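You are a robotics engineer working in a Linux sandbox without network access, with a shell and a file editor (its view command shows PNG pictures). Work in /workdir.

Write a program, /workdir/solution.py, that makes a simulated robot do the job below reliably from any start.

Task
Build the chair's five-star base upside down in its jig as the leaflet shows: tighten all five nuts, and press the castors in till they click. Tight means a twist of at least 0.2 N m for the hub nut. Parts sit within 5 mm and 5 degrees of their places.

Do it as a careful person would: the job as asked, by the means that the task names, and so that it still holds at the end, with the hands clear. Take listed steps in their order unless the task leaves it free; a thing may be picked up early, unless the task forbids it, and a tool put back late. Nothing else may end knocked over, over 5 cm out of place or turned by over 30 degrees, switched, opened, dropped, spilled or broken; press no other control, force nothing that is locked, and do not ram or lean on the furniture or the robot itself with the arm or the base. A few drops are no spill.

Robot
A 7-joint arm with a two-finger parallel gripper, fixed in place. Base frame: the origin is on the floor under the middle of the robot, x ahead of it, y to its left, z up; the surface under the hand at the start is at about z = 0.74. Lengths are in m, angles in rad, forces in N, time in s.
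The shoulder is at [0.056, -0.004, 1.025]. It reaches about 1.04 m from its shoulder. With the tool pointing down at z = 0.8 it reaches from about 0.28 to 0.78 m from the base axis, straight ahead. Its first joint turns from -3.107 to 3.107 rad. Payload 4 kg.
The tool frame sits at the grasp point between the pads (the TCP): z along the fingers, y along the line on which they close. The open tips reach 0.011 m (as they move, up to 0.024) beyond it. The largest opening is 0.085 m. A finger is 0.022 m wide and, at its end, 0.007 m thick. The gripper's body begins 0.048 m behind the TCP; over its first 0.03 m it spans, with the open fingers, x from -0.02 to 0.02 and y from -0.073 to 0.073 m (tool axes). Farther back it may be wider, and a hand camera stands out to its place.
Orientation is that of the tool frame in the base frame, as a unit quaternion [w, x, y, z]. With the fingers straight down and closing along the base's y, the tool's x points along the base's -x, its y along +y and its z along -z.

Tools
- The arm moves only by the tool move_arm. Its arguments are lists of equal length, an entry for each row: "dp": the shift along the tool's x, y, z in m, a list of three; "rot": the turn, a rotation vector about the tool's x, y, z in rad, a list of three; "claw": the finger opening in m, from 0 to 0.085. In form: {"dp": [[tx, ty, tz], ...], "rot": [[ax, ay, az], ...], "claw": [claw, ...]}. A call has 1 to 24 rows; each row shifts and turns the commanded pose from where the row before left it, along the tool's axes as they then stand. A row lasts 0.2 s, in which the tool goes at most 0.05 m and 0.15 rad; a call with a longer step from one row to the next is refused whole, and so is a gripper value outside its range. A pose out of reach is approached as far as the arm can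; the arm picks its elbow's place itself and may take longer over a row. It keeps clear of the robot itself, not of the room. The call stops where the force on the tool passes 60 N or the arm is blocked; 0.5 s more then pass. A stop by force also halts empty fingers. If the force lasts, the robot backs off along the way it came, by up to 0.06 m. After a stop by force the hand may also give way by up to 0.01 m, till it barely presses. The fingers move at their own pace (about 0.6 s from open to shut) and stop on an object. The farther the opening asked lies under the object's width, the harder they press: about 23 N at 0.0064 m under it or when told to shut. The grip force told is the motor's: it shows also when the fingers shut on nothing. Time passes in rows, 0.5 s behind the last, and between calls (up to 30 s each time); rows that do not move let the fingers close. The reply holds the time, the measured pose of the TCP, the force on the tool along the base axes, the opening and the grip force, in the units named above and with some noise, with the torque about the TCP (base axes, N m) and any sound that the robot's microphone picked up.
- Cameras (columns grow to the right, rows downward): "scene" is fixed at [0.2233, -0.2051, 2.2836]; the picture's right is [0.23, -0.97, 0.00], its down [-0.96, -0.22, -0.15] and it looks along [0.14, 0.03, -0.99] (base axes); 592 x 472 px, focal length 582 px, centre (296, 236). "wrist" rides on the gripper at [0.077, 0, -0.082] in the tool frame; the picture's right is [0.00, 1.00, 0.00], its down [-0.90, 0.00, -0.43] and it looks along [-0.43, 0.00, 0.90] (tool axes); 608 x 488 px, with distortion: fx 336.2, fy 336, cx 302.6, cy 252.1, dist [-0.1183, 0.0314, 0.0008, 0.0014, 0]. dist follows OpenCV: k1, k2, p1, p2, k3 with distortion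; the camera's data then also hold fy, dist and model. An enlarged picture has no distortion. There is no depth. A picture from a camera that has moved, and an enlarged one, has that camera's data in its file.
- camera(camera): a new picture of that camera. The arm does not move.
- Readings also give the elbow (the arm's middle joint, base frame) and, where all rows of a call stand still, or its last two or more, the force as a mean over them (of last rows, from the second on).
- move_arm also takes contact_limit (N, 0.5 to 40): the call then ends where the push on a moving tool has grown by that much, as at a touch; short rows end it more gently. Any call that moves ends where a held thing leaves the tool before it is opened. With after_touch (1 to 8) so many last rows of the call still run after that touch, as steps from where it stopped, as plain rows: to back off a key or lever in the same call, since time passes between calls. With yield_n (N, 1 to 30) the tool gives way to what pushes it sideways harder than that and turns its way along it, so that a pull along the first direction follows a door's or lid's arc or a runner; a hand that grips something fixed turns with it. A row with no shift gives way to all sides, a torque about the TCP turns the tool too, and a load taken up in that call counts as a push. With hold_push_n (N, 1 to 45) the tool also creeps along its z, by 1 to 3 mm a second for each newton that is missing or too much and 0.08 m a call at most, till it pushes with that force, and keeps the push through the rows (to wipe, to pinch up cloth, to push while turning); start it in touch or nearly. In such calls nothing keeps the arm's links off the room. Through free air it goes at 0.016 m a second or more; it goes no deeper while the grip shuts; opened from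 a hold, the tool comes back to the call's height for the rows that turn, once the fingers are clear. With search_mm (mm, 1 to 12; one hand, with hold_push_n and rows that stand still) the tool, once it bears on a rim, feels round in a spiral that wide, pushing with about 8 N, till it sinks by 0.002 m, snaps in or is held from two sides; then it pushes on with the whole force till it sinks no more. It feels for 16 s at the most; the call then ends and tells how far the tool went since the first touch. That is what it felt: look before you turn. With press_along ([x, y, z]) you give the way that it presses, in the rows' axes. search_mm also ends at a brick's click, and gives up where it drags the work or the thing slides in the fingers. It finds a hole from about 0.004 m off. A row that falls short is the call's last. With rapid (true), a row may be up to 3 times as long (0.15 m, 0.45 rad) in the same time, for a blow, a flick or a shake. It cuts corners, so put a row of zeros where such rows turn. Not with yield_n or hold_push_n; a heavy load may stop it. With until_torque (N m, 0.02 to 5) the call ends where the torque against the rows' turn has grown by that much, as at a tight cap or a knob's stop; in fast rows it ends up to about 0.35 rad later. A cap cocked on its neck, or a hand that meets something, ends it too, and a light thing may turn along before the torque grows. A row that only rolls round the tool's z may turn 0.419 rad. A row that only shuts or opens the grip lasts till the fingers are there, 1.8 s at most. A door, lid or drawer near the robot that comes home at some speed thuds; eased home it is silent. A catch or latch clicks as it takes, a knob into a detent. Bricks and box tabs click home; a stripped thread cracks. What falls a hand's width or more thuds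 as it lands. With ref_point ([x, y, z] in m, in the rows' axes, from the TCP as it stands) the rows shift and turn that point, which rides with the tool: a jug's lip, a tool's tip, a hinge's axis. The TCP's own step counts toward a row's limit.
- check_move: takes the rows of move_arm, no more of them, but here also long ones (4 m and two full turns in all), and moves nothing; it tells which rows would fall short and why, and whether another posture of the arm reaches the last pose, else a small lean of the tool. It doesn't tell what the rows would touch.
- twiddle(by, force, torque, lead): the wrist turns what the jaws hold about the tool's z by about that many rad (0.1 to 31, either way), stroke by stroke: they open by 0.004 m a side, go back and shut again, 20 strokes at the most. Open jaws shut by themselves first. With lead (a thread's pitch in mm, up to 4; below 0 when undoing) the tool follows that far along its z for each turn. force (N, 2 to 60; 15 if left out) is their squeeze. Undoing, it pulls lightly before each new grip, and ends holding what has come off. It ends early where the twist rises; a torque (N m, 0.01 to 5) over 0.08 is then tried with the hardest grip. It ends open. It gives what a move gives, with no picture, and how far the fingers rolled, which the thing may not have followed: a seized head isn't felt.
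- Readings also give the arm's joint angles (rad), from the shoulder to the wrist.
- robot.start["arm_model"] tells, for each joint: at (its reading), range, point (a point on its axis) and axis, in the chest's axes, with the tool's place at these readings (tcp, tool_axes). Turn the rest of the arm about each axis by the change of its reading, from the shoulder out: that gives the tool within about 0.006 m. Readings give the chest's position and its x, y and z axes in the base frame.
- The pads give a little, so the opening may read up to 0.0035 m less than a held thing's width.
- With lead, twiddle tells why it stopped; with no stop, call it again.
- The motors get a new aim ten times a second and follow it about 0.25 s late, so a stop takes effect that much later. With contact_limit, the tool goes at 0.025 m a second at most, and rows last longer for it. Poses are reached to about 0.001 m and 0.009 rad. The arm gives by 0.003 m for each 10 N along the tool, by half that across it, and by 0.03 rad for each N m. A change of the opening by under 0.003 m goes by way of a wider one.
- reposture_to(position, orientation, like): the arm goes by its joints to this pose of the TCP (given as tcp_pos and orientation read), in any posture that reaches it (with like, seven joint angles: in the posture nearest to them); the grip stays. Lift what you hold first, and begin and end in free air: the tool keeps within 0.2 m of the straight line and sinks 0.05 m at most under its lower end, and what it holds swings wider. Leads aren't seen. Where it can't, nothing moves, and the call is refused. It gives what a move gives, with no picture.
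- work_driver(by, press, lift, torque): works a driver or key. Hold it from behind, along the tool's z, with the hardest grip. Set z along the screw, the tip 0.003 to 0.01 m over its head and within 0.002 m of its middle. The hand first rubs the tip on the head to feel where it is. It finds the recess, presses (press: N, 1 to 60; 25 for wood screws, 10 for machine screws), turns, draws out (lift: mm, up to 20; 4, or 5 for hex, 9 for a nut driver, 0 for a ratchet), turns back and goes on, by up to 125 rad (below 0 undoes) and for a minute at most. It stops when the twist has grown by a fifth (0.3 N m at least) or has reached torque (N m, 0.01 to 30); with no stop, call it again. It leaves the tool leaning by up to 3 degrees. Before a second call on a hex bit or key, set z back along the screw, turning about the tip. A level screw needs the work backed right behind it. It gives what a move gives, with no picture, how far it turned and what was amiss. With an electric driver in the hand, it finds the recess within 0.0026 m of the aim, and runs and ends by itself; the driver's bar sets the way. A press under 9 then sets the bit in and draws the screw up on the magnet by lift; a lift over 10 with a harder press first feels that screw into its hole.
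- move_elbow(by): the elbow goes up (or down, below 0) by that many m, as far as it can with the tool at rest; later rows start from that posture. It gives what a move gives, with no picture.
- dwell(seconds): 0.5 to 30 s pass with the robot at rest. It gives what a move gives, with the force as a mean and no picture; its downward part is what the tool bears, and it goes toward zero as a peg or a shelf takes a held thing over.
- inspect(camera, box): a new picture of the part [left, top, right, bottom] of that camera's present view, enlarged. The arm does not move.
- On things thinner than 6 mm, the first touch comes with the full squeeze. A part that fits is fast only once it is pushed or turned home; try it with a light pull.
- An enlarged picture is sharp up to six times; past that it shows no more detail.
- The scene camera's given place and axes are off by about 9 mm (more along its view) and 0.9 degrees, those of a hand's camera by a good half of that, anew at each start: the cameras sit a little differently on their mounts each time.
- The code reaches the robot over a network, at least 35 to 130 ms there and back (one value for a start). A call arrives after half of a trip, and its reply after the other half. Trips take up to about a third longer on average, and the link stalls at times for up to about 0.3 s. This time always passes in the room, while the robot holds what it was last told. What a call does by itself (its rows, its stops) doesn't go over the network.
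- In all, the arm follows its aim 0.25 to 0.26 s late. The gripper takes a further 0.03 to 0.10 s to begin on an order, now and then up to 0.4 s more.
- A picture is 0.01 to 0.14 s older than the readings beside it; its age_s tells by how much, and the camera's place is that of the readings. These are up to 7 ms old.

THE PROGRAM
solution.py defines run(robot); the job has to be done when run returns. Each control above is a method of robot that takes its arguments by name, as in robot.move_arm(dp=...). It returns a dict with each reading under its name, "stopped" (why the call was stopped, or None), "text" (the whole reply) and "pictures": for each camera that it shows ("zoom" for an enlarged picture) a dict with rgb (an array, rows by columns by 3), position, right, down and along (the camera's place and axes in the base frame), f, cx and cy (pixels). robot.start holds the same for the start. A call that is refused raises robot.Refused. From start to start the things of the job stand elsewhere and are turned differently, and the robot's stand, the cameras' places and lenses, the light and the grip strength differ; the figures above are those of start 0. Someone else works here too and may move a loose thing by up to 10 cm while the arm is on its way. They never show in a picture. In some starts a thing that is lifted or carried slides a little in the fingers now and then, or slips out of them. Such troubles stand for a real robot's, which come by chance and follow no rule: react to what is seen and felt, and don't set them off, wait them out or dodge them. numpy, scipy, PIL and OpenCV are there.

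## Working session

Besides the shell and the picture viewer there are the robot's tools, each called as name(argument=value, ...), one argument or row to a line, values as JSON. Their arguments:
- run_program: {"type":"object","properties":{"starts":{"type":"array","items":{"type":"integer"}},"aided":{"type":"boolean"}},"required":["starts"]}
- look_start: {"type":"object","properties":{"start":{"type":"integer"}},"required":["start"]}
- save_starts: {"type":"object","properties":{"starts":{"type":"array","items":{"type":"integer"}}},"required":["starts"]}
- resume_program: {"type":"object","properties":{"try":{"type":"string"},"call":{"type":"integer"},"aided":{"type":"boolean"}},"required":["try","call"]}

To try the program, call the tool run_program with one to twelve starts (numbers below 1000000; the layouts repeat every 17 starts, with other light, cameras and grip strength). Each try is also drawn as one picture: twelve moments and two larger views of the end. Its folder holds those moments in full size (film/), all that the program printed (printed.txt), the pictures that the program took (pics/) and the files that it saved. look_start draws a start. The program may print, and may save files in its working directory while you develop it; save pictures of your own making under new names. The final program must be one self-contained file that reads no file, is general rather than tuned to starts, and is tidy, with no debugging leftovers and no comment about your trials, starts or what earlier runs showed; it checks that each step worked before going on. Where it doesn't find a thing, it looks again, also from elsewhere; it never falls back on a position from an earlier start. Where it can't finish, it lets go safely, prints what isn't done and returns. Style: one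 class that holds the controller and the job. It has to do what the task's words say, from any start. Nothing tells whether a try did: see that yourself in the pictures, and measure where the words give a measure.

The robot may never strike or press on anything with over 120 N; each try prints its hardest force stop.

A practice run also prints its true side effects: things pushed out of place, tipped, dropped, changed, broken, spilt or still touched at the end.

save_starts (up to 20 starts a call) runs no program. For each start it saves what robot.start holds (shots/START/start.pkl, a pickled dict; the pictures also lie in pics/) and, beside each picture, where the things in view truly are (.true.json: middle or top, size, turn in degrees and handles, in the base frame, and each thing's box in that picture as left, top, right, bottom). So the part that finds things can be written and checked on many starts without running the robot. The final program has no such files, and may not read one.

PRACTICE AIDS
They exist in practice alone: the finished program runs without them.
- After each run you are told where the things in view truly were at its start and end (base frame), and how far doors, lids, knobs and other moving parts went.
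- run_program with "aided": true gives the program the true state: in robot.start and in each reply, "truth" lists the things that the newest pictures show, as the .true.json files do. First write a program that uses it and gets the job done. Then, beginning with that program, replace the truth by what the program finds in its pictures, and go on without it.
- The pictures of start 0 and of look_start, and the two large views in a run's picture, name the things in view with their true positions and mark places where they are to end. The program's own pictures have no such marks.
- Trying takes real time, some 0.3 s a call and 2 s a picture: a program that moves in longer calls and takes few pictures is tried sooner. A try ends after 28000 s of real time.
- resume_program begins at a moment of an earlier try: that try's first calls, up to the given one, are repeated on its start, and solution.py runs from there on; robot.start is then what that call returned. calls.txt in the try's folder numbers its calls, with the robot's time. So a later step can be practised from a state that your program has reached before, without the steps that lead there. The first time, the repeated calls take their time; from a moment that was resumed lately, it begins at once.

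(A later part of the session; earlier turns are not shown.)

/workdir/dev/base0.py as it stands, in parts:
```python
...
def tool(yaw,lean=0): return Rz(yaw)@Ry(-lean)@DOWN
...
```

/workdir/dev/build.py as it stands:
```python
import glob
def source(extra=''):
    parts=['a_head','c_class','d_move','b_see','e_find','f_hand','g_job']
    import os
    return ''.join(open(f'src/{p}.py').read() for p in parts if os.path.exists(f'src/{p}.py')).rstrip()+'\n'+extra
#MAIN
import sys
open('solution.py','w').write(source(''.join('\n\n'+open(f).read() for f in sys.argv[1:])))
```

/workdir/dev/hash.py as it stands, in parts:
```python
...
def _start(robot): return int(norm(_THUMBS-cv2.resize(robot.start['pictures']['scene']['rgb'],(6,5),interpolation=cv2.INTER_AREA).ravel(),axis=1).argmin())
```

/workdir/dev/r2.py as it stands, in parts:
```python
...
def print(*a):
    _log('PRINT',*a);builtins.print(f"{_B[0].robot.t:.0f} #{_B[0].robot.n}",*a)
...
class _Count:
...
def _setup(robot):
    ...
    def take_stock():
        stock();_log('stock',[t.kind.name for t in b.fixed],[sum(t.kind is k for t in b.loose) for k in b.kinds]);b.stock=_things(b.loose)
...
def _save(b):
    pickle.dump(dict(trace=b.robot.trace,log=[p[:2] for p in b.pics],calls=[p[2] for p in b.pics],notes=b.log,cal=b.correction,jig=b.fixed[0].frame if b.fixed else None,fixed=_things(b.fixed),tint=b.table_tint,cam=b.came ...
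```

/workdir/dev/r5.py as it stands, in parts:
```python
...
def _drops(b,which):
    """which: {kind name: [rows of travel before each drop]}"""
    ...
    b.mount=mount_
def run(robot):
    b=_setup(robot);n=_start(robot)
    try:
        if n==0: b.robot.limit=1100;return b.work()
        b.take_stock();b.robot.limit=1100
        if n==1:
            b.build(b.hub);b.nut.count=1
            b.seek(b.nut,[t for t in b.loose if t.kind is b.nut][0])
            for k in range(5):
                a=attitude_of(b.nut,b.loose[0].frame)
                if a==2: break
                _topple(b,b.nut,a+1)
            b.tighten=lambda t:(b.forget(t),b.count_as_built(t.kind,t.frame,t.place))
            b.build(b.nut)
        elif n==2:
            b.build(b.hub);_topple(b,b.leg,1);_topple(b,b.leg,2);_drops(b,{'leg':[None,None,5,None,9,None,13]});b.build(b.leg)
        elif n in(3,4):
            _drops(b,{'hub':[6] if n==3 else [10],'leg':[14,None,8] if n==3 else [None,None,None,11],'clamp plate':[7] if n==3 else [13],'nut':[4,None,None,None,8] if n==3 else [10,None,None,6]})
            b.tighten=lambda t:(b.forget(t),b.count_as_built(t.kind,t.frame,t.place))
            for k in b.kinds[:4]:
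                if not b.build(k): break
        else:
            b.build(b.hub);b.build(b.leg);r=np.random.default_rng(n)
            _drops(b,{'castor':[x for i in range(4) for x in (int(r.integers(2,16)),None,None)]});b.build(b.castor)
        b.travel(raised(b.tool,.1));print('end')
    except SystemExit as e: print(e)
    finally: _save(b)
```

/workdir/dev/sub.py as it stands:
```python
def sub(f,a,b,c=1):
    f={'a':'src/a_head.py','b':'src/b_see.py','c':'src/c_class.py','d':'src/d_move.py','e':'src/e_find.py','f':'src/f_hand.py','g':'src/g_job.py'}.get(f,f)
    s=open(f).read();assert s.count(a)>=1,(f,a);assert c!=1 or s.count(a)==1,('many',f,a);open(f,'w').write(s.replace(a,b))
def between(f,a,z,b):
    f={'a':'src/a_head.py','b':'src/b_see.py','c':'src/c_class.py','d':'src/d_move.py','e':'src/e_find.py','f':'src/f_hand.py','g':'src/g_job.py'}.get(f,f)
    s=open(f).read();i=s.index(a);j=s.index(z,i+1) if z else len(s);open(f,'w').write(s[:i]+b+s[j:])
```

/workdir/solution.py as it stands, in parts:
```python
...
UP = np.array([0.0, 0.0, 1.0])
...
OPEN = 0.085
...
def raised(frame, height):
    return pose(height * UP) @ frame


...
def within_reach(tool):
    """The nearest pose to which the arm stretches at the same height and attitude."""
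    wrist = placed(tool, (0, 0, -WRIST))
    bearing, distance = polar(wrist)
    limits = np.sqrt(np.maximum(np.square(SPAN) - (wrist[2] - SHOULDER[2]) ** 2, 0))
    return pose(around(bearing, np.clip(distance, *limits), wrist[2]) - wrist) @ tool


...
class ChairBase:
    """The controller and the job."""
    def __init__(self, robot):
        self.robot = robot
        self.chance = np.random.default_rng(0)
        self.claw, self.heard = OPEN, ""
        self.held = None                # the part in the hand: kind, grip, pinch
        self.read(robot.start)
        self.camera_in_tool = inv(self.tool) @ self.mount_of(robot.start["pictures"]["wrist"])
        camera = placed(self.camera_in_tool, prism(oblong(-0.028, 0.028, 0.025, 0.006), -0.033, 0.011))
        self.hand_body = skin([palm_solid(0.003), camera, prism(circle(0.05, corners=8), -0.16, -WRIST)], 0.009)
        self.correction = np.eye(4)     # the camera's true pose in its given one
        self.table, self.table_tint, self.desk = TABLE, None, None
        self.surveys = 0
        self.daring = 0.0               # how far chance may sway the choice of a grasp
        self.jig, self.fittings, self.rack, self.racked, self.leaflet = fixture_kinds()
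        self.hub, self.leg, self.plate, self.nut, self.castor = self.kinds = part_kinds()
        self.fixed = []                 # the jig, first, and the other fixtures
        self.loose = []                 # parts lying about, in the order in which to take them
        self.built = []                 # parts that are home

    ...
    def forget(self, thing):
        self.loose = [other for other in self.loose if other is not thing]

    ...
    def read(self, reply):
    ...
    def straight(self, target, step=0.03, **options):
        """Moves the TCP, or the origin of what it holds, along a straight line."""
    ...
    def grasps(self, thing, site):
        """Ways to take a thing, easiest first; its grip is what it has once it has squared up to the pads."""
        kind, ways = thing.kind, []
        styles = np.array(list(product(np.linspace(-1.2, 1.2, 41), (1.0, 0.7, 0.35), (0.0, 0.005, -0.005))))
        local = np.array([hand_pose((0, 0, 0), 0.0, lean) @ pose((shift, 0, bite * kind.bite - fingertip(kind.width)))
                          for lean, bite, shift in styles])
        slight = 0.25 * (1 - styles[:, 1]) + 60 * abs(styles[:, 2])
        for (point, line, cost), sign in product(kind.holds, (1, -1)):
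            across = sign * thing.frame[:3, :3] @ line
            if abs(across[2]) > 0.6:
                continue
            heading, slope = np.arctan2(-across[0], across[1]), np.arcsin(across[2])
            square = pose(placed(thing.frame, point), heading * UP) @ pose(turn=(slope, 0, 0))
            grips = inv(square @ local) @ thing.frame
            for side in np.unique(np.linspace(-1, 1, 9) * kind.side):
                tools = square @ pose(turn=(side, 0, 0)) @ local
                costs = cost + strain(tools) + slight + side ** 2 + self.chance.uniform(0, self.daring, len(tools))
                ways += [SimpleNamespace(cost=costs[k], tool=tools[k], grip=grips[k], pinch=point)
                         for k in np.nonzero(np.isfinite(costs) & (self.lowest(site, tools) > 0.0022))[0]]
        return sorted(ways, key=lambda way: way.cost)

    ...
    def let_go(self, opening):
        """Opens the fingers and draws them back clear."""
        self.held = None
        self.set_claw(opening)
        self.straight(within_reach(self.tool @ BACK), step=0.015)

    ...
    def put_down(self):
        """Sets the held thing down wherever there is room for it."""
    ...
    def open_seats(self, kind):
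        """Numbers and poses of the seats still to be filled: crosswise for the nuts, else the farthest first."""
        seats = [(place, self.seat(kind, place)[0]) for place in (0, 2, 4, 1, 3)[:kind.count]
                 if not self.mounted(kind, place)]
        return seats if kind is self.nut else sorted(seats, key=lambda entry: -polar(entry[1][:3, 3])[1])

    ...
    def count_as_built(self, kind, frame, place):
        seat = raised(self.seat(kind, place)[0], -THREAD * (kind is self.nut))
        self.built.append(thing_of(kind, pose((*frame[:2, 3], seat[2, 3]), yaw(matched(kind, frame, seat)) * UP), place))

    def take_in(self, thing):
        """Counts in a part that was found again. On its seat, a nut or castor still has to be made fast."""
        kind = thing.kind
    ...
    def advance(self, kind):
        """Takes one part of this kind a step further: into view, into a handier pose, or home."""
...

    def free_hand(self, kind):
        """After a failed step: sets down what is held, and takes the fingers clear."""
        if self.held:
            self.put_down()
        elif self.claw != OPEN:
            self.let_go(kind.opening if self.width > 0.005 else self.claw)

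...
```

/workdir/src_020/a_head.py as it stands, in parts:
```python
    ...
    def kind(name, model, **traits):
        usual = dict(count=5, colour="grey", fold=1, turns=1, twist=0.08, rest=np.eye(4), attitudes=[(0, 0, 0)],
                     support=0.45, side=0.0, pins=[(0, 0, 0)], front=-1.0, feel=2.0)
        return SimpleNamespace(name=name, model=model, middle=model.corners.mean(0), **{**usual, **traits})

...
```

```bash
cd /workdir && export OMP_NUM_THREADS=1 OPENBLAS_NUM_THREADS=1; python3 - <<'EOF'
exec(open('dev/sub.py').read())
between('g','''    def free_hand(self, kind):''',None,'''    def free_hand(self):
        """After a failed step: sets down what is held, and takes the fingers clear."""
        if self.held:
            self.put_down()
        elif self.claw != OPEN:
            self.let_go(min(OPEN, max(self.claw, self.width + 0.012)))

    def build(self, kind):
        """Mounts all parts of a kind. Tells whether that was done."""
        stuck = False
        for _ in range(kind.count + 40):
            try:
                if stuck:
                    self.free_hand()
                if not self.open_seats(kind):
                    return True
                stuck = False
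                self.advance(kind)
            except RuntimeError as trouble:
                print(f"{kind.name}: {trouble}")
                stuck, self.setbacks = True, self.setbacks + 1
        return False

    def withdraw(self):
        """Leaves the hand empty and well over the work."""
        try:
            if self.held:
                self.put_down()
        except RuntimeError as trouble:
            print(trouble)
        self.let_go(min(OPEN, self.width + 0.012))
        self.straight(within_reach(raised(self.tool, max(0.0, self.table + 0.3 - self.tool[2, 3]))))

    def work(self):
        """The whole job, in the leaflet's order."""
        try:
            self.take_stock()
            all(self.build(kind) for kind in self.kinds)
        except RuntimeError as trouble:
            print(trouble)
        self.withdraw()
        missing = {kind.name: kind.count - sum(thing.kind is kind for thing in self.built) for kind in self.kinds}
        missing = [f"{count} x {name}" for name, count in missing.items() if count]
        print("Not done: " + ", ".join(missing) if missing else "The base is built.")
''')
sub('c','''        self.daring = 0.0               # how far chance may sway the choice of a grasp
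''','''        self.setbacks = 0               # failed steps since the last part came home
''')
sub('f','''self.chance.uniform(0, self.daring, len(tools))''','''self.chance.uniform(0, daring, len(tools))''')
sub('f','''        kind, ways = thing.kind, []
''','''        kind, ways, daring = thing.kind, [], 0.1 * np.clip(self.setbacks - 1, 0, 3)
''')
sub('f','''        """Ways to take a thing, easiest first; its grip is what it has once it has squared up to the pads."""''','''        """Ways to take a thing, easiest first, with more left to chance after setbacks.

        The grip is what the thing has once it has squared up to the pads.
        """''')
sub('g','''* UP), place))

    def take_in''','''* UP), place))
        self.setbacks = 0

    def take_in''')
open('dev/final.py','w').write('''import re
exec(open('dev/build.py').read().split('#MAIN')[0])
s=''.join(l for l in source().splitlines(True) if 'self.note(' not in l and '#DBG' not in l)
open('solution.py','w').write(s+'\\n\\ndef run(robot):\\n    ChairBase(robot).work()\\n')
''')
s=open('dev/r5.py').read()
s=s[:s.index('def run(robot)')]+'''def _skip_tighten(b):
    b.tighten=lambda t:(b.forget(t),b.count_as_built(t.kind,t.frame,t.place))
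def run(robot):
    b=_setup(robot);n=_start(robot);r=np.random.default_rng(n+SEED);R=lambda lo,hi:int(r.integers(lo,hi))
    try:
        b.robot.limit=LIMIT;b.take_stock()
        mode=MODES[n]
        if mode=='leg':
            b.build(b.hub);_drops(b,{'leg':[x for i in range(5) for x in (R(2,16),None,None)]});b.build(b.leg)
        elif mode=='nut':
            _drops(b,{'hub':[R(2,12)],'clamp plate':[R(2,14)],'nut':[x for i in range(5) for x in (R(1,10),None,None)]});_skip_tighten(b)
            for k in b.kinds[:4]:
                if not b.build(k): break
        elif mode=='castor':
            b.build(b.hub);b.build(b.leg)
            _drops(b,{'castor':[x for i in range(5) for x in (R(2,22),None,None)]});b.build(b.castor)
        b.withdraw();print('end')
    except SystemExit as e: print(e)
    finally: _save(b)
SEED=0;LIMIT=1500
MODES={2:'leg',3:'leg',6:'leg',4:'nut',7:'nut',8:'nut',9:'castor',10:'castor'}
'''
open('dev/r5.py','w').write(s)
EOF
python3 dev/build.py dev/hash.py dev/r2.py dev/r5.py; python3 -m pyflakes solution.py 2>/dev/null | head
```

```text
(no output)
```

run_program(
  starts=[2,3,6,4,7,8,9,10],
  aided=true,
)

```text
start 2: the program ran to its end; ended at 548 s after 298 calls; force stops 0; side effects: none; picture: runs/024_start2/film.png
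truly, at the start (base frame, m): base hub middle [0.723, -0.332, 0.769], turned -113.0 degrees; clamp plate middle [0.485, -0.383, 0.751], turned -99.0 degrees; chair leg middle [0.369, 0.531, 0.759], turned 87.0 degrees; chair leg middle [0.424, 0.507, 0.759], turned 90.0 degrees; chair leg middle [0.511, 0.524, 0.759], turned 88.0 degrees; chair leg middle [0.606, 0.396, 0.759], turned 84.0 degrees; chair leg middle [0.734, 0.39, 0.759], turned 97.0 degrees; hub nut middle [0.311, 0.136, 0.747], turned -96.0 degrees; twin castor middle [0.33, -0.167, 0.791], turned -5.0 degrees; hub nut middle [0.409, 0.113, 0.747], turned -83.0 degrees; twin castor middle [0.33, -0.245, 0.791], turned 0.0 degrees; hub nut middle [0.301, 0.286, 0.747], turned -58.0 degrees; twin castor middle [0.33, -0.323, 0.791], turned 5.0 degrees; hub nut middle [0.341, 0.351, 0.747], turned -74.0 degrees; twin castor middle [0.33, -0.407, 0.791], turned -5.0 degrees; hub nut middle [0.308, 0.412, 0.747], turned -67.0 degrees
truly, at the end (base frame, m): base hub middle [0.567, 0.049, 0.781], turned -90.0 degrees; clamp plate middle [0.485, -0.383, 0.751], turned -99.0 degrees; chair leg middle [0.407, 0.05, 0.779], turned -180.0 degrees; chair leg middle [0.523, -0.11, 0.779], turned -108.0 degrees; chair leg middle [0.711, -0.05, 0.779], turned -36.0 degrees; chair leg middle [0.523, 0.21, 0.779], turned 108.0 degrees; chair leg middle [0.71, 0.147, 0.779], turned 36.0 degrees; hub nut middle [0.311, 0.136, 0.747], turned -96.0 degrees; twin castor middle [0.33, -0.167, 0.791], turned -5.0 degrees; hub nut middle [0.409, 0.113, 0.747], turned -83.0 degrees; twin castor middle [0.33, -0.245, 0.791], turned 0.0 degrees; hub nut middle [0.301, 0.286, 0.747], turned -58.0 degrees; twin castor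 middle [0.33, -0.323, 0.791], turned 5.0 degrees; hub nut middle [0.341, 0.351, 0.747], turned -74.0 degrees; twin castor middle [0.33, -0.407, 0.791], turned -5.0 degrees; hub nut middle [0.308, 0.412, 0.747], turned -67.0 degrees
368 #204 leg: the leg slipped out of the fingers
548 #298 end

start 3: the program ran to its end; ended at 660 s after 356 calls; force stops 0; side effects: none; picture: runs/024_start3/film.png
truly, at the start (base frame, m): base hub middle [0.699, -0.484, 0.769], turned -72.0 degrees; clamp plate middle [0.481, -0.608, 0.751], turned -96.0 degrees; chair leg middle [0.362, 0.307, 0.759], turned 89.0 degrees; chair leg middle [0.464, 0.307, 0.759], turned 85.0 degrees; chair leg middle [0.527, 0.317, 0.759], turned 87.0 degrees; chair leg middle [0.603, 0.325, 0.759], turned 99.0 degrees; chair leg middle [0.736, 0.287, 0.759], turned 86.0 degrees; hub nut middle [0.354, -0.073, 0.747], turned -100.0 degrees; twin castor middle [0.33, -0.367, 0.791], turned -5.0 degrees; hub nut middle [0.384, 0.03, 0.747], turned -67.0 degrees; twin castor middle [0.33, -0.445, 0.791], turned 0.0 degrees; hub nut middle [0.434, 0.018, 0.747], turned -88.0 degrees; twin castor middle [0.33, -0.523, 0.791], turned 5.0 degrees; hub nut middle [0.334, 0.02, 0.747], turned -68.0 degrees; twin castor middle [0.33, -0.607, 0.791], turned -5.0 degrees; hub nut middle [0.32, 0.122, 0.747], turned -114.0 degrees
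truly, at the end (base frame, m): base hub middle [0.568, -0.15, 0.781], turned -90.0 degrees; clamp plate middle [0.481, -0.608, 0.751], turned -96.0 degrees; chair leg middle [0.407, -0.149, 0.779], turned 180.0 degrees; chair leg middle [0.524, 0.01, 0.779], turned 108.0 degrees; chair leg middle [0.523, -0.31, 0.779], turned -108.0 degrees; chair leg middle [0.711, -0.052, 0.779], turned 36.0 degrees; chair leg middle [0.712, -0.249, 0.779], turned -36.0 degrees; hub nut middle [0.354, -0.073, 0.747], turned -100.0 degrees; twin castor middle [0.33, -0.367, 0.791], turned -5.0 degrees; hub nut middle [0.384, 0.03, 0.747], turned -67.0 degrees; hub nut middle [0.434, 0.018, 0.747], turned -88.0 degrees; twin castor middle [0.33, -0.523, 0.791], turned 5.0 degrees; hub nut middle [0.334, 0.02, 0.747], turned -68.0 degrees; twin castor middle [0.33, -0.607, 0.791], turned -5.0 degrees; hub nut middle [0.32, 0.122, 0.747], turned -114.0 degrees; twin castor middle [0.33, -0.685, 0.791], turned 0.0 degrees
159 #77 leg: the leg slipped out of the fingers
346 #179 leg: the leg slipped out of the fingers
531 #285 leg: the leg slipped out of the fingers
660 #356 end

start 6: the program ran to its end; ended at 807 s after 441 calls; force stops 0; side effects: none; picture: runs/024_start6/film.png
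truly, at the start (base frame, m): base hub middle [0.781, -0.45, 0.769], turned -66.0 degrees; clamp plate middle [0.52, -0.483, 0.751], turned -75.0 degrees; chair leg middle [0.36, 0.404, 0.759], turned 88.0 degrees; chair leg middle [0.444, 0.373, 0.759], turned 100.0 degrees; chair leg middle [0.53, 0.393, 0.759], turned 84.0 degrees; chair leg middle [0.611, 0.305, 0.759], turned 80.0 degrees; chair leg middle [0.807, 0.378, 0.759], turned 63.0 degrees; hub nut middle [0.373, 0.142, 0.747], turned -89.0 degrees; twin castor middle [0.33, -0.267, 0.791], turned -5.0 degrees; hub nut middle [0.356, 0.071, 0.747], turned -78.0 degrees; twin castor middle [0.33, -0.345, 0.791], turned 0.0 degrees; hub nut middle [0.278, 0.106, 0.747], turned -91.0 degrees; twin castor middle [0.33, -0.423, 0.791], turned 5.0 degrees; hub nut middle [0.346, 0.241, 0.747], turned -100.0 degrees; twin castor middle [0.33, -0.507, 0.791], turned -5.0 degrees; hub nut middle [0.294, 0.198, 0.747], turned -94.0 degrees
truly, at the end (base frame, m): base hub middle [0.581, -0.054, 0.781], turned 54.0 degrees; clamp plate middle [0.52, -0.483, 0.751], turned -75.0 degrees; chair leg middle [0.406, -0.05, 0.779], turned -180.0 degrees; chair leg middle [0.523, 0.11, 0.779], turned 108.0 degrees; chair leg middle [0.522, -0.209, 0.779], turned -108.0 degrees; chair leg middle [0.711, 0.049, 0.779], turned 36.0 degrees; chair leg middle [0.71, -0.148, 0.779], turned -36.0 degrees; hub nut middle [0.373, 0.142, 0.747], turned -89.0 degrees; twin castor middle [0.33, -0.267, 0.791], turned -5.0 degrees; hub nut middle [0.356, 0.071, 0.747], turned -78.0 degrees; twin castor middle [0.33, -0.345, 0.791], turned 0.0 degrees; hub nut middle [0.278, 0.106, 0.747], turned -91.0 degrees; twin castor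 middle [0.33, -0.423, 0.791], turned 5.0 degrees; hub nut middle [0.346, 0.241, 0.747], turned -100.0 degrees; twin castor middle [0.33, -0.507, 0.791], turned -5.0 degrees; hub nut middle [0.294, 0.198, 0.747], turned -94.0 degrees
160 #82 leg: the leg slipped out of the fingers
325 #179 leg: the leg stuck on its way down
464 #254 leg: the leg slipped out of the fingers
647 #357 leg: the leg slipped out of the fingers
807 #441 end

start 4: the program ran to its end; ended at 1342 s after 718 calls; force stops 0; side effects: none; picture: runs/024_start4/film.png
truly, at the start (base frame, m): base hub middle [0.813, -0.327, 0.769], turned -53.0 degrees; clamp plate middle [0.528, -0.405, 0.751], turned -91.0 degrees; chair leg middle [0.39, 0.55, 0.759], turned 84.0 degrees; chair leg middle [0.467, 0.484, 0.759], turned 86.0 degrees; chair leg middle [0.551, 0.479, 0.759], turned 87.0 degrees; chair leg middle [0.615, 0.481, 0.759], turned 86.0 degrees; chair leg middle [0.708, 0.535, 0.759], turned 91.0 degrees; hub nut middle [0.378, 0.282, 0.747], turned -100.0 degrees; twin castor middle [0.33, -0.167, 0.791], turned -5.0 degrees; hub nut middle [0.359, 0.194, 0.747], turned -120.0 degrees; twin castor middle [0.33, -0.245, 0.791], turned 0.0 degrees; hub nut middle [0.307, 0.23, 0.747], turned -129.0 degrees; twin castor middle [0.33, -0.323, 0.791], turned 5.0 degrees; hub nut middle [0.272, 0.335, 0.747], turned -96.0 degrees; twin castor middle [0.33, -0.407, 0.791], turned -5.0 degrees; hub nut middle [0.362, 0.399, 0.747], turned -80.0 degrees
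truly, at the end (base frame, m): base hub middle [0.568, 0.051, 0.781], turned -90.0 degrees; clamp plate middle [0.574, 0.043, 0.803], turned -18.0 degrees; chair leg middle [0.523, -0.109, 0.779], turned -109.0 degrees; chair leg middle [0.408, 0.05, 0.779], turned -180.0 degrees; chair leg middle [0.524, 0.211, 0.779], turned 108.0 degrees; chair leg middle [0.711, -0.048, 0.779], turned -36.0 degrees; chair leg middle [0.711, 0.149, 0.779], turned 36.0 degrees; hub nut middle [0.51, 0.05, 0.812], turned -134.0 degrees; twin castor middle [0.33, -0.167, 0.791], turned -5.0 degrees; hub nut middle [0.555, 0.113, 0.812], turned -131.0 degrees; twin castor middle [0.33, -0.245, 0.791], turned 0.0 degrees; hub nut middle [0.556, -0.012, 0.812], turned -151.0 degrees; twin castor middle [0.33, -0.323, 0.791], turned 5.0 degrees; hub nut middle [0.778, 0.136, 0.747], turned 58.0 degrees; twin castor middle [0.33, -0.407, 0.791], turned -5.0 degrees; hub nut middle [0.629, 0.09, 0.812], turned -128.0 degrees
109 #43 hub: the hub slipped out of the fingers
290 #139 leg: the leg stuck on its way down
485 #242 leg: the leg slipped out of the fingers
550 #264 leg: the leg is no longer where it was seen
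804 #418 clamp plate: the clamp plate slipped out of the fingers
923 #487 nut: the nut slipped out of the fingers
1061 #570 nut: the nut slipped out of the fingers
1252 #673 nut: the nut slipped out of the fingers
1342 #718 end

start 7: the program ran to its end; ended at 1504 s after 715 calls; force stops 0; side effects: none; picture: runs/024_start7/film.png
truly, at the start (base frame, m): base hub middle [0.705, -0.451, 0.769], turned -87.0 degrees; clamp plate middle [0.499, -0.644, 0.751], turned -92.0 degrees; chair leg middle [0.393, 0.304, 0.759], turned 86.0 degrees; chair leg middle [0.459, 0.306, 0.759], turned 96.0 degrees; chair leg middle [0.535, 0.326, 0.759], turned 99.0 degrees; chair leg middle [0.626, 0.316, 0.759], turned 86.0 degrees; chair leg middle [0.695, 0.317, 0.759], turned 91.0 degrees; hub nut middle [0.379, 0.083, 0.747], turned -114.0 degrees; twin castor middle [0.33, -0.367, 0.791], turned -5.0 degrees; hub nut middle [0.422, -0.077, 0.747], turned -68.0 degrees; twin castor middle [0.33, -0.445, 0.791], turned 0.0 degrees; hub nut middle [0.382, -0.026, 0.747], turned -59.0 degrees; twin castor middle [0.33, -0.523, 0.791], turned 5.0 degrees; hub nut middle [0.399, 0.033, 0.747], turned -71.0 degrees; twin castor middle [0.33, -0.607, 0.791], turned -5.0 degrees; hub nut middle [0.314, 0.183, 0.747], turned -126.0 degrees
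truly, at the end (base frame, m): base hub middle [0.568, -0.15, 0.781], turned -90.0 degrees; clamp plate middle [0.574, -0.156, 0.803], turned -18.0 degrees; chair leg middle [0.408, -0.15, 0.779], turned -180.0 degrees; chair leg middle [0.523, 0.011, 0.779], turned 108.0 degrees; chair leg middle [0.524, -0.309, 0.779], turned -108.0 degrees; chair leg middle [0.711, -0.051, 0.779], turned 36.0 degrees; chair leg middle [0.711, -0.248, 0.779], turned -36.0 degrees; twin castor middle [0.33, -0.367, 0.791], turned -5.0 degrees; hub nut middle [0.629, -0.111, 0.812], turned 141.0 degrees; twin castor middle [0.33, -0.445, 0.791], turned 0.0 degrees; hub nut middle [0.519, -0.071, 0.759], turned -54.0 degrees; twin castor middle [0.33, -0.523, 0.791], turned 5.0 degrees; hub nut middle [0.51, -0.15, 0.812], turned -105.0 degrees; twin castor middle [0.33, -0.607, 0.791], turned -5.0 degrees; hub nut middle [0.556, -0.087, 0.812], turned -175.0 degrees; twin castor middle [0.33, -0.685, 0.791], turned 0.0 degrees
110 #40 hub: the hub slipped out of the fingers
290 #142 leg: the leg slipped out of the fingers
617 #339 clamp plate: the clamp plate slipped out of the fingers
730 #395 nut: the nut slipped out of the fingers
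1075 #588 nut: the nut slipped out of the fingers
1184 #638 nut: no nut lies where the hand can take it
1231 #654 nut: no nut lies where the hand can take it
1287 #667 nut: no nut lies where the hand can take it
1343 #680 nut: no nut lies where the hand can take it
1400 #694 nut: no nut lies where the hand can take it
1456 #707 nut: no nut lies where the hand can take it
1504 #716 sim time limit

start 8: the program ran to its end; ended at 1150 s after 695 calls; force stops 0; side effects: none; picture: runs/024_start8/film.png
truly, at the start (base frame, m): base hub middle [0.736, -0.555, 0.769], turned -108.0 degrees; clamp plate middle [0.485, -0.566, 0.751], turned -91.0 degrees; chair leg middle [0.38, 0.2, 0.759], turned 79.0 degrees; chair leg middle [0.466, 0.278, 0.759], turned 93.0 degrees; chair leg middle [0.552, 0.343, 0.759], turned 87.0 degrees; chair leg middle [0.621, 0.269, 0.759], turned 96.0 degrees; chair leg middle [0.681, 0.325, 0.759], turned 92.0 degrees; hub nut middle [0.407, 0.033, 0.747], turned -117.0 degrees; twin castor middle [0.33, -0.367, 0.791], turned -5.0 degrees; hub nut middle [0.334, 0.033, 0.747], turned -72.0 degrees; twin castor middle [0.33, -0.445, 0.791], turned 0.0 degrees; hub nut middle [0.283, 0.096, 0.747], turned -84.0 degrees; twin castor middle [0.33, -0.523, 0.791], turned 5.0 degrees; hub nut middle [0.272, 0.151, 0.747], turned -82.0 degrees; twin castor middle [0.33, -0.607, 0.791], turned -5.0 degrees; hub nut middle [0.277, 0.227, 0.747], turned -100.0 degrees
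truly, at the end (base frame, m): base hub middle [0.572, -0.158, 0.781], turned -18.0 degrees; clamp plate middle [0.572, -0.158, 0.803], turned -18.0 degrees; chair leg middle [0.407, -0.151, 0.779], turned -180.0 degrees; chair leg middle [0.523, 0.009, 0.779], turned 108.0 degrees; chair leg middle [0.522, -0.31, 0.779], turned -108.0 degrees; chair leg middle [0.71, -0.053, 0.779], turned 36.0 degrees; chair leg middle [0.711, -0.25, 0.779], turned -36.0 degrees; hub nut middle [0.628, -0.112, 0.812], turned -129.0 degrees; twin castor middle [0.33, -0.367, 0.791], turned -5.0 degrees; hub nut middle [0.628, -0.19, 0.812], turned -81.0 degrees; twin castor middle [0.33, -0.445, 0.791], turned 0.0 degrees; hub nut middle [0.554, -0.213, 0.812], turned -124.0 degrees; twin castor middle [0.33, -0.523, 0.791], turned 5.0 degrees; hub nut middle [0.555, -0.088, 0.812], turned -117.0 degrees; twin castor middle [0.33, -0.607, 0.791], turned -5.0 degrees; hub nut middle [0.508, -0.15, 0.812], turned -166.0 degrees
102 #40 hub: the hub slipped out of the fingers
522 #317 clamp plate: the clamp plate slipped out of the fingers
646 #390 nut: the nut slipped out of the fingers
818 #502 nut: the nut slipped out of the fingers
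1013 #611 nut: the nut slipped out of the fingers
1150 #695 end

start 9: the program ran to its end; ended at 1500 s after 830 calls; force stops 0; side effects: none; picture: runs/024_start9/film.png
truly, at the start (base frame, m): base hub middle [0.772, -0.503, 0.769], turned -117.0 degrees; clamp plate middle [0.501, -0.559, 0.751], turned -66.0 degrees; chair leg middle [0.369, 0.224, 0.759], turned 85.0 degrees; chair leg middle [0.468, 0.284, 0.759], turned 93.0 degrees; chair leg middle [0.539, 0.33, 0.759], turned 97.0 degrees; chair leg middle [0.618, 0.193, 0.759], turned 85.0 degrees; chair leg middle [0.735, 0.178, 0.759], turned 85.0 degrees; hub nut middle [0.409, 0.051, 0.747], turned -76.0 degrees; twin castor middle [0.33, -0.367, 0.791], turned -5.0 degrees; hub nut middle [0.387, -0.021, 0.747], turned -57.0 degrees; twin castor middle [0.33, -0.445, 0.791], turned 0.0 degrees; hub nut middle [0.279, 0.089, 0.747], turned -93.0 degrees; twin castor middle [0.33, -0.523, 0.791], turned 5.0 degrees; hub nut middle [0.28, 0.045, 0.747], turned -101.0 degrees; twin castor middle [0.33, -0.607, 0.791], turned -5.0 degrees; hub nut middle [0.312, 0.257, 0.747], turned -87.0 degrees
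truly, at the end (base frame, m): base hub middle [0.572, -0.157, 0.781], turned -18.0 degrees; clamp plate middle [0.502, -0.558, 0.751], turned -66.0 degrees; chair leg middle [0.406, -0.15, 0.779], turned -180.0 degrees; chair leg middle [0.522, 0.009, 0.779], turned 108.0 degrees; chair leg middle [0.522, -0.311, 0.779], turned -108.0 degrees; chair leg middle [0.712, -0.051, 0.779], turned 36.0 degrees; chair leg middle [0.711, -0.249, 0.779], turned -35.0 degrees; hub nut middle [0.409, 0.051, 0.747], turned -76.0 degrees; twin castor middle [0.319, -0.157, 0.822], turned -23.0 degrees; hub nut middle [0.387, -0.021, 0.747], turned -57.0 degrees; twin castor middle [0.486, 0.121, 0.821], turned 109.0 degrees; hub nut middle [0.279, 0.089, 0.747], turned -93.0 degrees; twin castor middle [0.807, 0.019, 0.821], turned 36.0 degrees; hub nut middle [0.28, 0.045, 0.747], turned -101.0 degrees; twin castor middle [0.807, -0.317, 0.821], turned -35.0 degrees; hub nut middle [0.312, 0.257, 0.747], turned -87.0 degrees
461 #287 castor: the castor slipped out of the fingers
731 #374 castor: a missing castor was not found
923 #481 castor: the castor slipped out of the fingers
1058 #541 castor: the arm can't get there: it found no way there; nothing moved
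1064 #548 castor: the arm can't get there: it found no way there; nothing moved
1276 #725 castor: the castor is no longer where it was seen
1353 #766 castor: the castor slipped out of the fingers
1500 #831 sim time limit

start 10: the program ran to its end; ended at 1123 s after 678 calls; force stops 0; side effects: none; picture: runs/024_start10/film.png
truly, at the start (base frame, m): base hub middle [0.715, -0.514, 0.769], turned -75.0 degrees; clamp plate middle [0.486, -0.645, 0.751], turned -102.0 degrees; chair leg middle [0.39, 0.307, 0.759], turned 86.0 degrees; chair leg middle [0.472, 0.272, 0.759], turned 90.0 degrees; chair leg middle [0.555, 0.312, 0.759], turned 90.0 degrees; chair leg middle [0.609, 0.261, 0.759], turned 90.0 degrees; chair leg middle [0.76, 0.173, 0.759], turned 68.0 degrees; hub nut middle [0.422, 0.096, 0.747], turned -76.0 degrees; twin castor middle [0.33, -0.367, 0.791], turned -5.0 degrees; hub nut middle [0.374, 0.146, 0.747], turned -74.0 degrees; twin castor middle [0.33, -0.445, 0.791], turned 0.0 degrees; hub nut middle [0.306, 0.035, 0.747], turned -109.0 degrees; twin castor middle [0.33, -0.523, 0.791], turned 5.0 degrees; hub nut middle [0.297, 0.114, 0.747], turned -91.0 degrees; twin castor middle [0.33, -0.607, 0.791], turned -5.0 degrees; hub nut middle [0.316, 0.174, 0.747], turned -75.0 degrees
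truly, at the end (base frame, m): base hub middle [0.573, -0.143, 0.781], turned -162.0 degrees; clamp plate middle [0.486, -0.645, 0.751], turned -102.0 degrees; chair leg middle [0.409, -0.15, 0.779], turned -180.0 degrees; chair leg middle [0.523, 0.008, 0.779], turned 109.0 degrees; chair leg middle [0.525, -0.31, 0.779], turned -108.0 degrees; chair leg middle [0.711, -0.051, 0.779], turned 37.0 degrees; chair leg middle [0.712, -0.25, 0.779], turned -36.0 degrees; hub nut middle [0.422, 0.096, 0.747], turned -76.0 degrees; twin castor middle [0.329, -0.371, 0.791], turned -19.0 degrees; hub nut middle [0.374, 0.146, 0.747], turned -74.0 degrees; twin castor middle [0.316, -0.427, 0.791], turned 78.0 degrees; hub nut middle [0.306, 0.035, 0.747], turned -109.0 degrees; twin castor middle [0.584, 0.169, 0.766], turned 56.0 degrees; hub nut middle [0.297, 0.114, 0.747], turned -91.0 degrees; twin castor middle [0.806, 0.02, 0.821], turned 37.0 degrees; hub nut middle [0.316, 0.174, 0.747], turned -75.0 degrees
nothing moved
1018 #555 castor: the arm can't get there: it found no way there; nothing moved
1022 #559 castor: the arm can't get there: it found no way there; nothing moved
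1026 #563 castor: the arm can't get there: it found no way there; nothing moved
1029 #567 castor: the arm can't get there: it found no way there; nothing moved
1032 #571 castor: the arm can't get there: it found no way there; nothing moved
1036 #575 castor: the arm can't get there: it found no way there; nothing moved
1039 #579 castor: the arm can't get there: it found no way there; nothing moved
1042 #583 castor: the arm can't get there: it found no way there; nothing moved
1046 #587 castor: the arm can't get there: it found no way there; nothing moved
1049 #591 castor: the arm can't get there: it found no way there; nothing moved
1053 #595 castor: the arm can't get there: it found no way there; nothing moved
1056 #599 castor: the arm can't get there: it found no way there; nothing moved
1060 #603 castor: the arm can't get there: it found no way there; nothing moved
1063 #607 castor: the arm can't get there: it found no way there; nothing moved
1066 #611 castor: the arm can't get there: it found no way there; nothing moved
1070 #615 castor: the arm can't get there: it found no way there; nothing moved
1073 #619 castor: the arm can't get there: it found no way there; nothing moved
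1076 #623 castor: the arm can't get there: it found no way there; nothing moved
1080 #627 castor: the arm can't get there: it found no way there; nothing moved
1083 #631 castor: the arm can't get there: it found no way there; nothing moved
1086 #635 castor: the arm can't get there: it found no way there; nothing moved
1090 #639 castor: the arm can't get there: it found no way there; nothing moved
1093 #643 castor: the arm can't get there: it found no way there; nothing moved
1097 #647 castor: the arm can't get there: it found no way there; nothing moved
1100 #651 castor: the arm can't get there: it found no way there; nothing moved
1103 #655 castor: the arm can't get there: it found no way there; nothing moved
1107 #659 castor: the arm can't get there: it found no way there; nothing moved
1110 #663 castor: the arm can't get there: it found no way there; nothing moved
1114 #667 castor: the arm can't get there: it found no way there; nothing moved
1117 #671 castor: the arm can't get there: it found no way there; nothing moved
1120 #675 the arm can't get there: it found no way there; nothing moved
1123 #678 end
```

```bash
cd /workdir && F='PLAN|locate|PRINT|REPOSE|pick'; sed -n '/PLAN castor/,$p' runs/024_start10/log.txt | grep -E "$F" | head -24 | cut -c1-200; echo; sed -n '/PLAN castor/,$p' runs/024_start9/log.txt | grep -E 'PLAN|locate|PRINT|REPOSE' | sed 's/ d \[.*\] \(0\.[0-9]*\) w [0-9.]*/ \1/' | head -40| cut -c1-200
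```

```text
  439.1 #262 PLAN castor at [ 0.33  -0.686  0.791] att 0 cost 0.27 place 4 pinch [0.019 0.    0.063] lean 0.42 -> att 0 at [ 0.808 -0.32   0.82 ] lean 0.47
  452.1 #269 PRINT castor: the castor slipped out of the fingers
  482.5 #285 locate  castor d [ 13.3 -68.5 -13.7] r [-0.895  0.762  1.94 ] 0.69 w 0.0851 at [ 0.55  -0.599  0.762] tilt 56 yaw 123 att 0 TRUTH [0.33, -0.607, 0.791] 3 -5.0
  510.1 #288 pick    castor d [-0.6 -0.4  0. ] r [ 0.005 -0.001 -0.004] 0.54 w 0.0667 
  510.1 #288 PLAN castor at [ 0.549 -0.599  0.762] att 0 cost 0.08 place 4 pinch [0.019 0.    0.063] lean 0.51 -> att 0 at [ 0.808 -0.32   0.82 ] lean 0.49
  593.9 #344 pick    castor d [-0.5 -0.1 -0. ] r [-0.     0.     0.007] 0.69 w 0.0670 
  593.9 #344 PLAN castor at [ 0.33  -0.607  0.791] att 0 cost 0.10 place 0 pinch [0.019 0.    0.063] lean 0.24 -> att 0 at [0.807 0.019 0.82 ] lean 0.29
  662.6 #386 pick    castor d [ 0.2 -0.3 -0. ] r [-0.001 -0.     0.012] 0.72 w 0.0667 
  662.6 #386 PLAN castor at [ 0.33  -0.524  0.791] att 0 cost 0.10 place 3 pinch [0.019 0.    0.063] lean 0.18 -> att 0 at [ 0.489 -0.424  0.82 ] lean 0.23
  678.9 #396 PRINT castor: the castor slipped out of the fingers
  708.6 #412 locate  castor d [ 0.9 58.9 -8.6] r [ 1.302 -1.32   1.125] 0.72 w 0.0848 at [ 0.37  -0.37   0.767] tilt 98 yaw -91 att 1 TRUTH [0.37, -0.37, 0.766] 98 -91.0
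  740.9 #415 pick    castor d [-0.2 -0.2  0. ] r [ 0.005  0.    -0.001] 0.72 w 0.0660 
  740.9 #415 PLAN castor at [ 0.37  -0.37   0.767] att 1 cost 1.17 place None pinch [ 0.019 -0.018  0.063] lean 0.18 -> att 1 at [ 0.408 -0.27   0.765] lean 0.18
  792.9 #450 locate  castor d [ 45.5  -1.4 -10.2] r [-0.027 -1.722 -0.021] 0.72 w 0.0853 at [ 0.404 -0.279  0.767] tilt 99 yaw 178 att 1 TRUTH [0.404, -0.279, 0.766] 98 178.0
  828.0 #454 pick    castor d [-0.1  0.   0. ] r [ 0.004 -0.    -0.001] 0.57 w 0.0666 
  828.0 #454 PLAN castor at [ 0.404 -0.279  0.767] att 1 cost 0.00 place None pinch [0.019 0.    0.063] lean 0.00 -> att 1 at [ 0.408 -0.27   0.765] lean 0.01
  878.1 #485 locate  castor d [ -0.1 -45.9  -9.5] r [-1.314 -1.319 -1.128] 0.72 w 0.0852 at [ 0.408 -0.269  0.767] tilt 99 yaw 90 att 1 TRUTH [0.408, -0.268, 0.766] 98 90.0
  903.3 #488 pick    castor d [-0.2 -0.3  0. ] r [-0.002  0.     0.   ] 0.69 w 0.0663 
  903.3 #488 PLAN castor at [ 0.408 -0.269  0.767] att 1 cost 0.65 place 1 pinch [0.019 0.    0.063] lean 0.66 -> att 0 at [0.485 0.122 0.82 ] lean 1.06
  924.2 #504 PRINT castor: the castor slipped out of the fingers
  954.9 #520 locate  castor d [ 13.3 -59.5  -8.1] r [-1.188 -1.395 -1.025] 0.74 w 0.0854 at [ 0.394 -0.283  0.767] tilt 98 yaw 99 att 1 TRUTH [0.394, -0.282, 0.766] 98 99.0
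  980.0 #523 pick    castor d [-0.7 -0.   0. ] r [-0.007  0.     0.001] 0.67 w 0.0663 
  980.0 #523 PLAN castor at [ 0.394 -0.283  0.767] att 1 cost 1.15 place 1 pinch [0.019 0.    0.063] lean 0.66 -> att 0 at [0.485 0.122 0.82 ] lean 1.06
 1007.2 #541 REPOSE [ 0.18  1.19 -1.06  1.66 -1.77 -2.05  3.06] want [0.85 0.89 0.   1.62 0.86 1.43 0.54] err [ 0.0148 -0.0012 -0.0415] [-0.0551 -0.0493 -0.302 ]

  443.0 #272 PLAN castor at [ 0.33  -0.686  0.792] att 0 cost 0.19 place 4 pinch [0.019 0.    0.063] lean 0.42 -> att 0 at [ 0.807 -0.318  0.821] lean 0.47
  460.9 #287 PRINT castor: the castor slipped out of the fingers
  489.9 #303 locate  castor 0.11 at [ 0.568 -0.813  0.766] tilt 90 yaw -83 att 2 TRUTH [0.478, -0.592, 0.788] 161 -105.0
  519.2 #311 locate  castor 0.1 at [ 0.347 -0.811  0.766] tilt 98 yaw -17 att 1 TRUTH [0.33, -0.607, 0.791] 3 -5.0
  554.6 #319 locate  castor 0.27 at [ 0.485 -0.616  0.77 ] tilt 75 yaw -150 att 2 TRUTH [0.478, -0.592, 0.788] 161 -105.0
  612.9 #339 locate  castor 0.29 at [ 0.488 -0.584  0.77 ] tilt 84 yaw 137 att 3 TRUTH [0.478, -0.592, 0.788] 161 -105.0
  643.3 #347 locate  castor 0.11 at [ 0.516 -0.815  0.766] tilt 98 yaw -158 att 1 TRUTH [0.478, -0.592, 0.788] 161 -105.0
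  699.5 #366 locate  castor 0.13 at [1.078 0.151 0.766] tilt 90 yaw -4 att 3 TRUTH [0.33, -0.367, 0.791] 3 -5.0
  731.4 #374 locate  castor 0.15 at [0.375 0.509 0.766] tilt 89 yaw -112 att 2 TRUTH [0.33, -0.367, 0.791] 3 -5.0
  731.4 #374 PRINT castor: a missing castor was not found
  760.8 #378 PLAN castor at [ 0.33  -0.608  0.792] att 0 cost 0.22 place 4 pinch [0.019 0.    0.063] lean 0.36 -> att 0 at [ 0.807 -0.318  0.821] lean 0.41
  827.5 #416 PLAN castor at [ 0.33  -0.524  0.792] att 0 cost 0.10 place 0 pinch [0.019 0.    0.063] lean 0.24 -> att 0 at [0.807 0.018 0.821] lean 0.29
  904.7 #467 PLAN castor at [ 0.33  -0.446  0.792] att 0 cost 0.10 place 3 pinch [0.019 0.    0.063] lean 0.18 -> att 0 at [ 0.486 -0.426  0.821] lean 0.23
  923.1 #481 PRINT castor: the castor slipped out of the fingers
  952.2 #497 locate  castor 0.68 at [ 0.362 -0.312  0.767] tilt 99 yaw -57 att 1 TRUTH [0.362, -0.311, 0.766] 98 -57.0
  982.3 #500 PLAN castor at [ 0.362 -0.312  0.767] att 1 cost 1.02 place None pinch [0.019 0.018 0.063] lean 0.24 -> att 1 at [ 0.408 -0.27   0.766] lean 0.24
 1033.0 #536 locate  castor 0.72 at [ 0.409 -0.27   0.767] tilt 99 yaw -60 att 1 TRUTH [0.409, -0.27, 0.766] 98 -60.0
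 1057.0 #539 REPOSE [-0.86  1.33 -0.25  0.51  0.02  2.05  2.78] want [-0.82  1.43  0.    0.33 -0.21  2.2   2.87] err [-0.0046 -0.0023  0.003 ] [-0.0119  0.0679 -0.0318]
 1057.7 #541 PRINT castor: the arm can't get there: it found no way there; nothing moved
 1062.9 #546 REPOSE [-0.87  1.31 -0.25  0.53  0.01  2.05  2.79] want [-0.82  1.38  0.    0.39 -0.2   2.13  2.87] err [-0.0148  0.0012  0.0036] [ 0.0001  0.0203 -0.021 ]
 1063.7 #548 PRINT castor: the arm can't get there: it found no way there; nothing moved
 1068.3 #553 PLAN castor at [ 0.409 -0.271  0.767] att 1 cost 0.22 place 1 pinch [0.019 0.    0.063] lean 0.72 -> att 0 at [0.485 0.121 0.821] lean 1.00
 1276.5 #725 PRINT castor: the castor is no longer where it was seen
 1306.7 #742 locate  castor 0.78 at [ 0.329 -0.36   0.792] tilt 2 yaw 20 att 0 TRUTH [0.329, -0.359, 0.791] 3 20.0
 1329.8 #746 PLAN castor at [ 0.329 -0.36   0.792] att 0 cost 0.02 place 3 pinch [0.019 0.    0.063] lean 0.18 -> att 0 at [ 0.486 -0.426  0.821] lean 0.22
 1353.3 #766 PRINT castor: the castor slipped out of the fingers
 1382.2 #782 locate  castor 0.68 at [ 0.392 -0.495  0.767] tilt 99 yaw 168 att 1 TRUTH [0.392, -0.494, 0.766] 98 168.0
 1407.1 #785 PLAN castor at [ 0.393 -0.495  0.767] att 1 cost 0.51 place 2 pinch [0.019 0.    0.063] lean 0.66 -> att 0 at [ 0.321 -0.158  0.821] lean 1.06
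 1467.4 #820 locate  castor 0.71 at [ 0.306 -0.152  0.832] tilt 61 yaw 157 att 1 TRUTH [0.319, -0.157, 0.822] 0 -23.0
 1493.0 #823 PLAN castor at [ 0.306 -0.153  0.832] att 1 cost 0.05 place 2 pinch [0.019 0.    0.063] lean 0.18 -> att 0 at [ 0.32  -0.158  0.821] lean 0.89
 1500.4 #831 PRINT sim time limit
```

```bash
cd /workdir && S='s/ w 0\.[0-9]* *$//'; grep -B13 -A3 'stuck on' runs/024_start6/log.txt | sed "$S" | sed 's/stopped in row.*F \[/F [/; s/ q \[.*//' | cut -c1-150; echo; grep -B10 'stuck on' runs/024_start4/log.txt | sed "$S" | sed 's/stopped in row.*F \[/F [/; s/ q \[.*//'| cut -c1-150; echo; sed -n '/^ *10[6-9][0-9]\./,/^ *125[0-9]\./p' runs/024_start4/log.txt | grep -vE 'base ' | sed "$S" | sed 's/stopped in row.*F \[/F [/; s/ q \[.*//'| cut -c1-170 | head -32
```

```text
  300.1 #160 lead    leg    d [ 0.2 -0.2 47.9] r [ 0.001  0.009 -0.001] 0.18
  300.1 #161 grip    leg    d [ 0.3  2.  -3.7] r [-0.036  0.065  0.02 ] 0.57
  301.9 #163 grip    leg    d [-0.6  0.3  0. ] r [-0.004  0.001  0.002] 0.55
  301.9 #163 base    hub    d [0.1 0.4 0. ] r [ 0.  0. -0.] 0.99
  309.1 #168 lead    leg    d [ 0.3 -0.1 51.9] r [ 0.001 -0.006 -0.003] -0.09
  310.9 #169 lead    leg    d [-0.1 -0.  50.8] r [0.004 0.006 0.006] 0.04
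  312.7 #170 lead    leg    d [-0.8  0.4 49.5] r [-0.002  0.002 -0.003] 0.35
  314.5 #171 lead    leg    d [ 0.4 -0.1 49. ] r [-0.001 -0.    -0.003] 0.61
  316.2 #172 lead    leg    d [-0.  -0.4 47. ] r [-0.001  0.001  0.005] 0.67
  316.2 #173 grip    leg    d [ 1.9  0.8 -2.9] r [-0.002  0.039  0.009] 0.5
  318.9 #174   move_arm: heard None stopped F [0.0, 0.1, -1.9] at [0.6876, -0.1287, 0.8335]
  321.6 #176   move_arm: heard None stopped F [0.1, -0.5, -2.6] at [0.6879, -0.1285, 0.8258]
  323.8 #178   move_arm: heard None stopped F [0.0, 0.8, -3.1] at [0.6879, -0.1284, 0.8258]
  324.9 #179 PRINT leg: the leg stuck on its way down
  328.3 #181 grip    leg    d [ -5.4   0.4 -12.7] r [ 0.023  0.174 -0.017] 0.56
  363.7 #201 locate  leg    d [ -0.2 101.9 -19.3] r [-0.015  0.016 -1.572] 0.77 w 0.0849 at [ 0.65  -0.291  0.759] tilt 1 yaw -90 att 0 TRUTH [0.651, 
  395.4 #204 pick    leg    d [ 0.2 -0.5  0. ] r [-0.    -0.     0.003] 0.78

  267.9 #124 base    hub    d [0. 0. 0.] r [0. 0. 0.] 0.0
  274.2 #128 lead    leg    d [ 0.2 -0.2 52. ] r [-0.002  0.001 -0.   ] -0.18
  276.0 #129 lead    leg    d [-0.5 -0.  50.3] r [-0.002  0.001 -0.   ] 0.02
  277.7 #130 lead    leg    d [ 0.7 -0.1 50.3] r [-0.002  0.001 -0.   ] -0.1
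  279.5 #131 lead    leg    d [-0.1  0.1 48.2] r [ 0.004 -0.006  0.001] 0.38
  281.2 #132 lead    leg    d [-0.3  0.2 46.7] r [-0.001  0.003 -0.001] 0.44
  281.2 #133 grip    leg    d [ 0.8  0.7 -3.1] r [-0.002  0.038  0.005] 0.51
  283.7 #134   move_arm: heard None stopped F [0.6, -0.5, -1.5] at [0.6917, 0.1355, 0.83]
  285.9 #136   move_arm: heard None stopped F [0.2, 0.1, -1.7] at [0.6929, 0.1368, 0.8302]
  288.4 #138   move_arm: heard None stopped F [-0.1, -0.4, -1.8] at [0.6919, 0.1363, 0.8302]
  289.5 #139 PRINT leg: the leg stuck on its way down

 1061.2 #570   move_arm: heard None stopped the held thing left the tool (injected) F [0.0, -0.4, -0.5] at [0.4353, 0.3018, 0.8273]
 1061.2 #570 PRINT nut: the nut slipped out of the fingers
 1091.4 #586 locate  nut    d [ 3.3 -7.7  2.1] r [ 0.161 -2.087 -2.123] 0.79 w 0.0851 at [0.393 0.333 0.754] tilt 89 yaw -167 att 1 TRUTH [0.393, 0.332, 0.753] 90 -168.0
 1117.8 #590 pick    nut    d [ 0.5 -0.1  0. ] r [0.    0.011 0.   ] 0.83
 1117.8 #590 PLAN nut at [0.393 0.333 0.754] att 1 cost 0.06 place None pinch [0.    0.    0.009] lean 0.42 -> att 0 at [0.387 0.351 0.752] lean 0.43
 1136.7 #609 grip    nut    d [0.4 0.4 0.1] r [-0.    -0.004 -0.   ] 0.83
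 1173.0 #630 locate  nut    d [  0.    0.4 -11.6] r [ 0.004  0.019 -0.555] 0.84 w 0.0852 at [0.391 0.343 0.748] tilt 1 yaw -32 att 0 TRUTH [0.391, 0.342, 0.747] 0 -105.0
 1198.4 #633 pick    nut    d [ 0.2 -0.1  0. ] r [-0.    -0.     0.019] 0.76
 1198.4 #633 PLAN nut at [0.392 0.343 0.748] att 0 cost 0.00 place 4 pinch [0.    0.    0.009] lean 0.02 -> att 0 at [0.629 0.012 0.812] lean 0.00
 1214.9 #646 grip    nut    d [-3.5 -0.4 -0.3] r [-0.    -0.007 -0.002] 0.79
 1223.5 #653 lead    nut    d [-0.7  0.3  7.1] r [0.001 0.004 0.   ] -0.1
 1225.2 #654 lead    nut    d [-0.1 -0.4  6. ] r [ 0.001 -0.004  0.002] 0.12
 1227.0 #655 lead    nut    d [ 0.1 -0.2  4.1] r [ 0.001 -0.004  0.002] 0.96
 1228.7 #656 lead    nut    d [ 0.1 -0.2  4.1] r [ 0.001  0.004 -0.008] 2.65
 1230.8 #658 low     nut    d [ 0.6 -0.   4. ] r [ 0.005 -0.002  0.   ] 11.78
 1237.3 #662 pick    nut    d [ 0.6 -0.4  0. ] r [ 0.     0.    -0.012] 0.68
 1237.3 #662 PLAN nut at [0.36  0.194 0.747] att 0 cost 0.00 place 1 pinch [0.    0.    0.009] lean 0.00 -> att 0 at [0.555 0.114 0.812] lean 0.00
 1252.1 #673   move_arm: heard None stopped the held thing left the tool (injected) F [-0.8, 0.3, -0.1] at [0.5538, 0.1148, 0.8609]
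```

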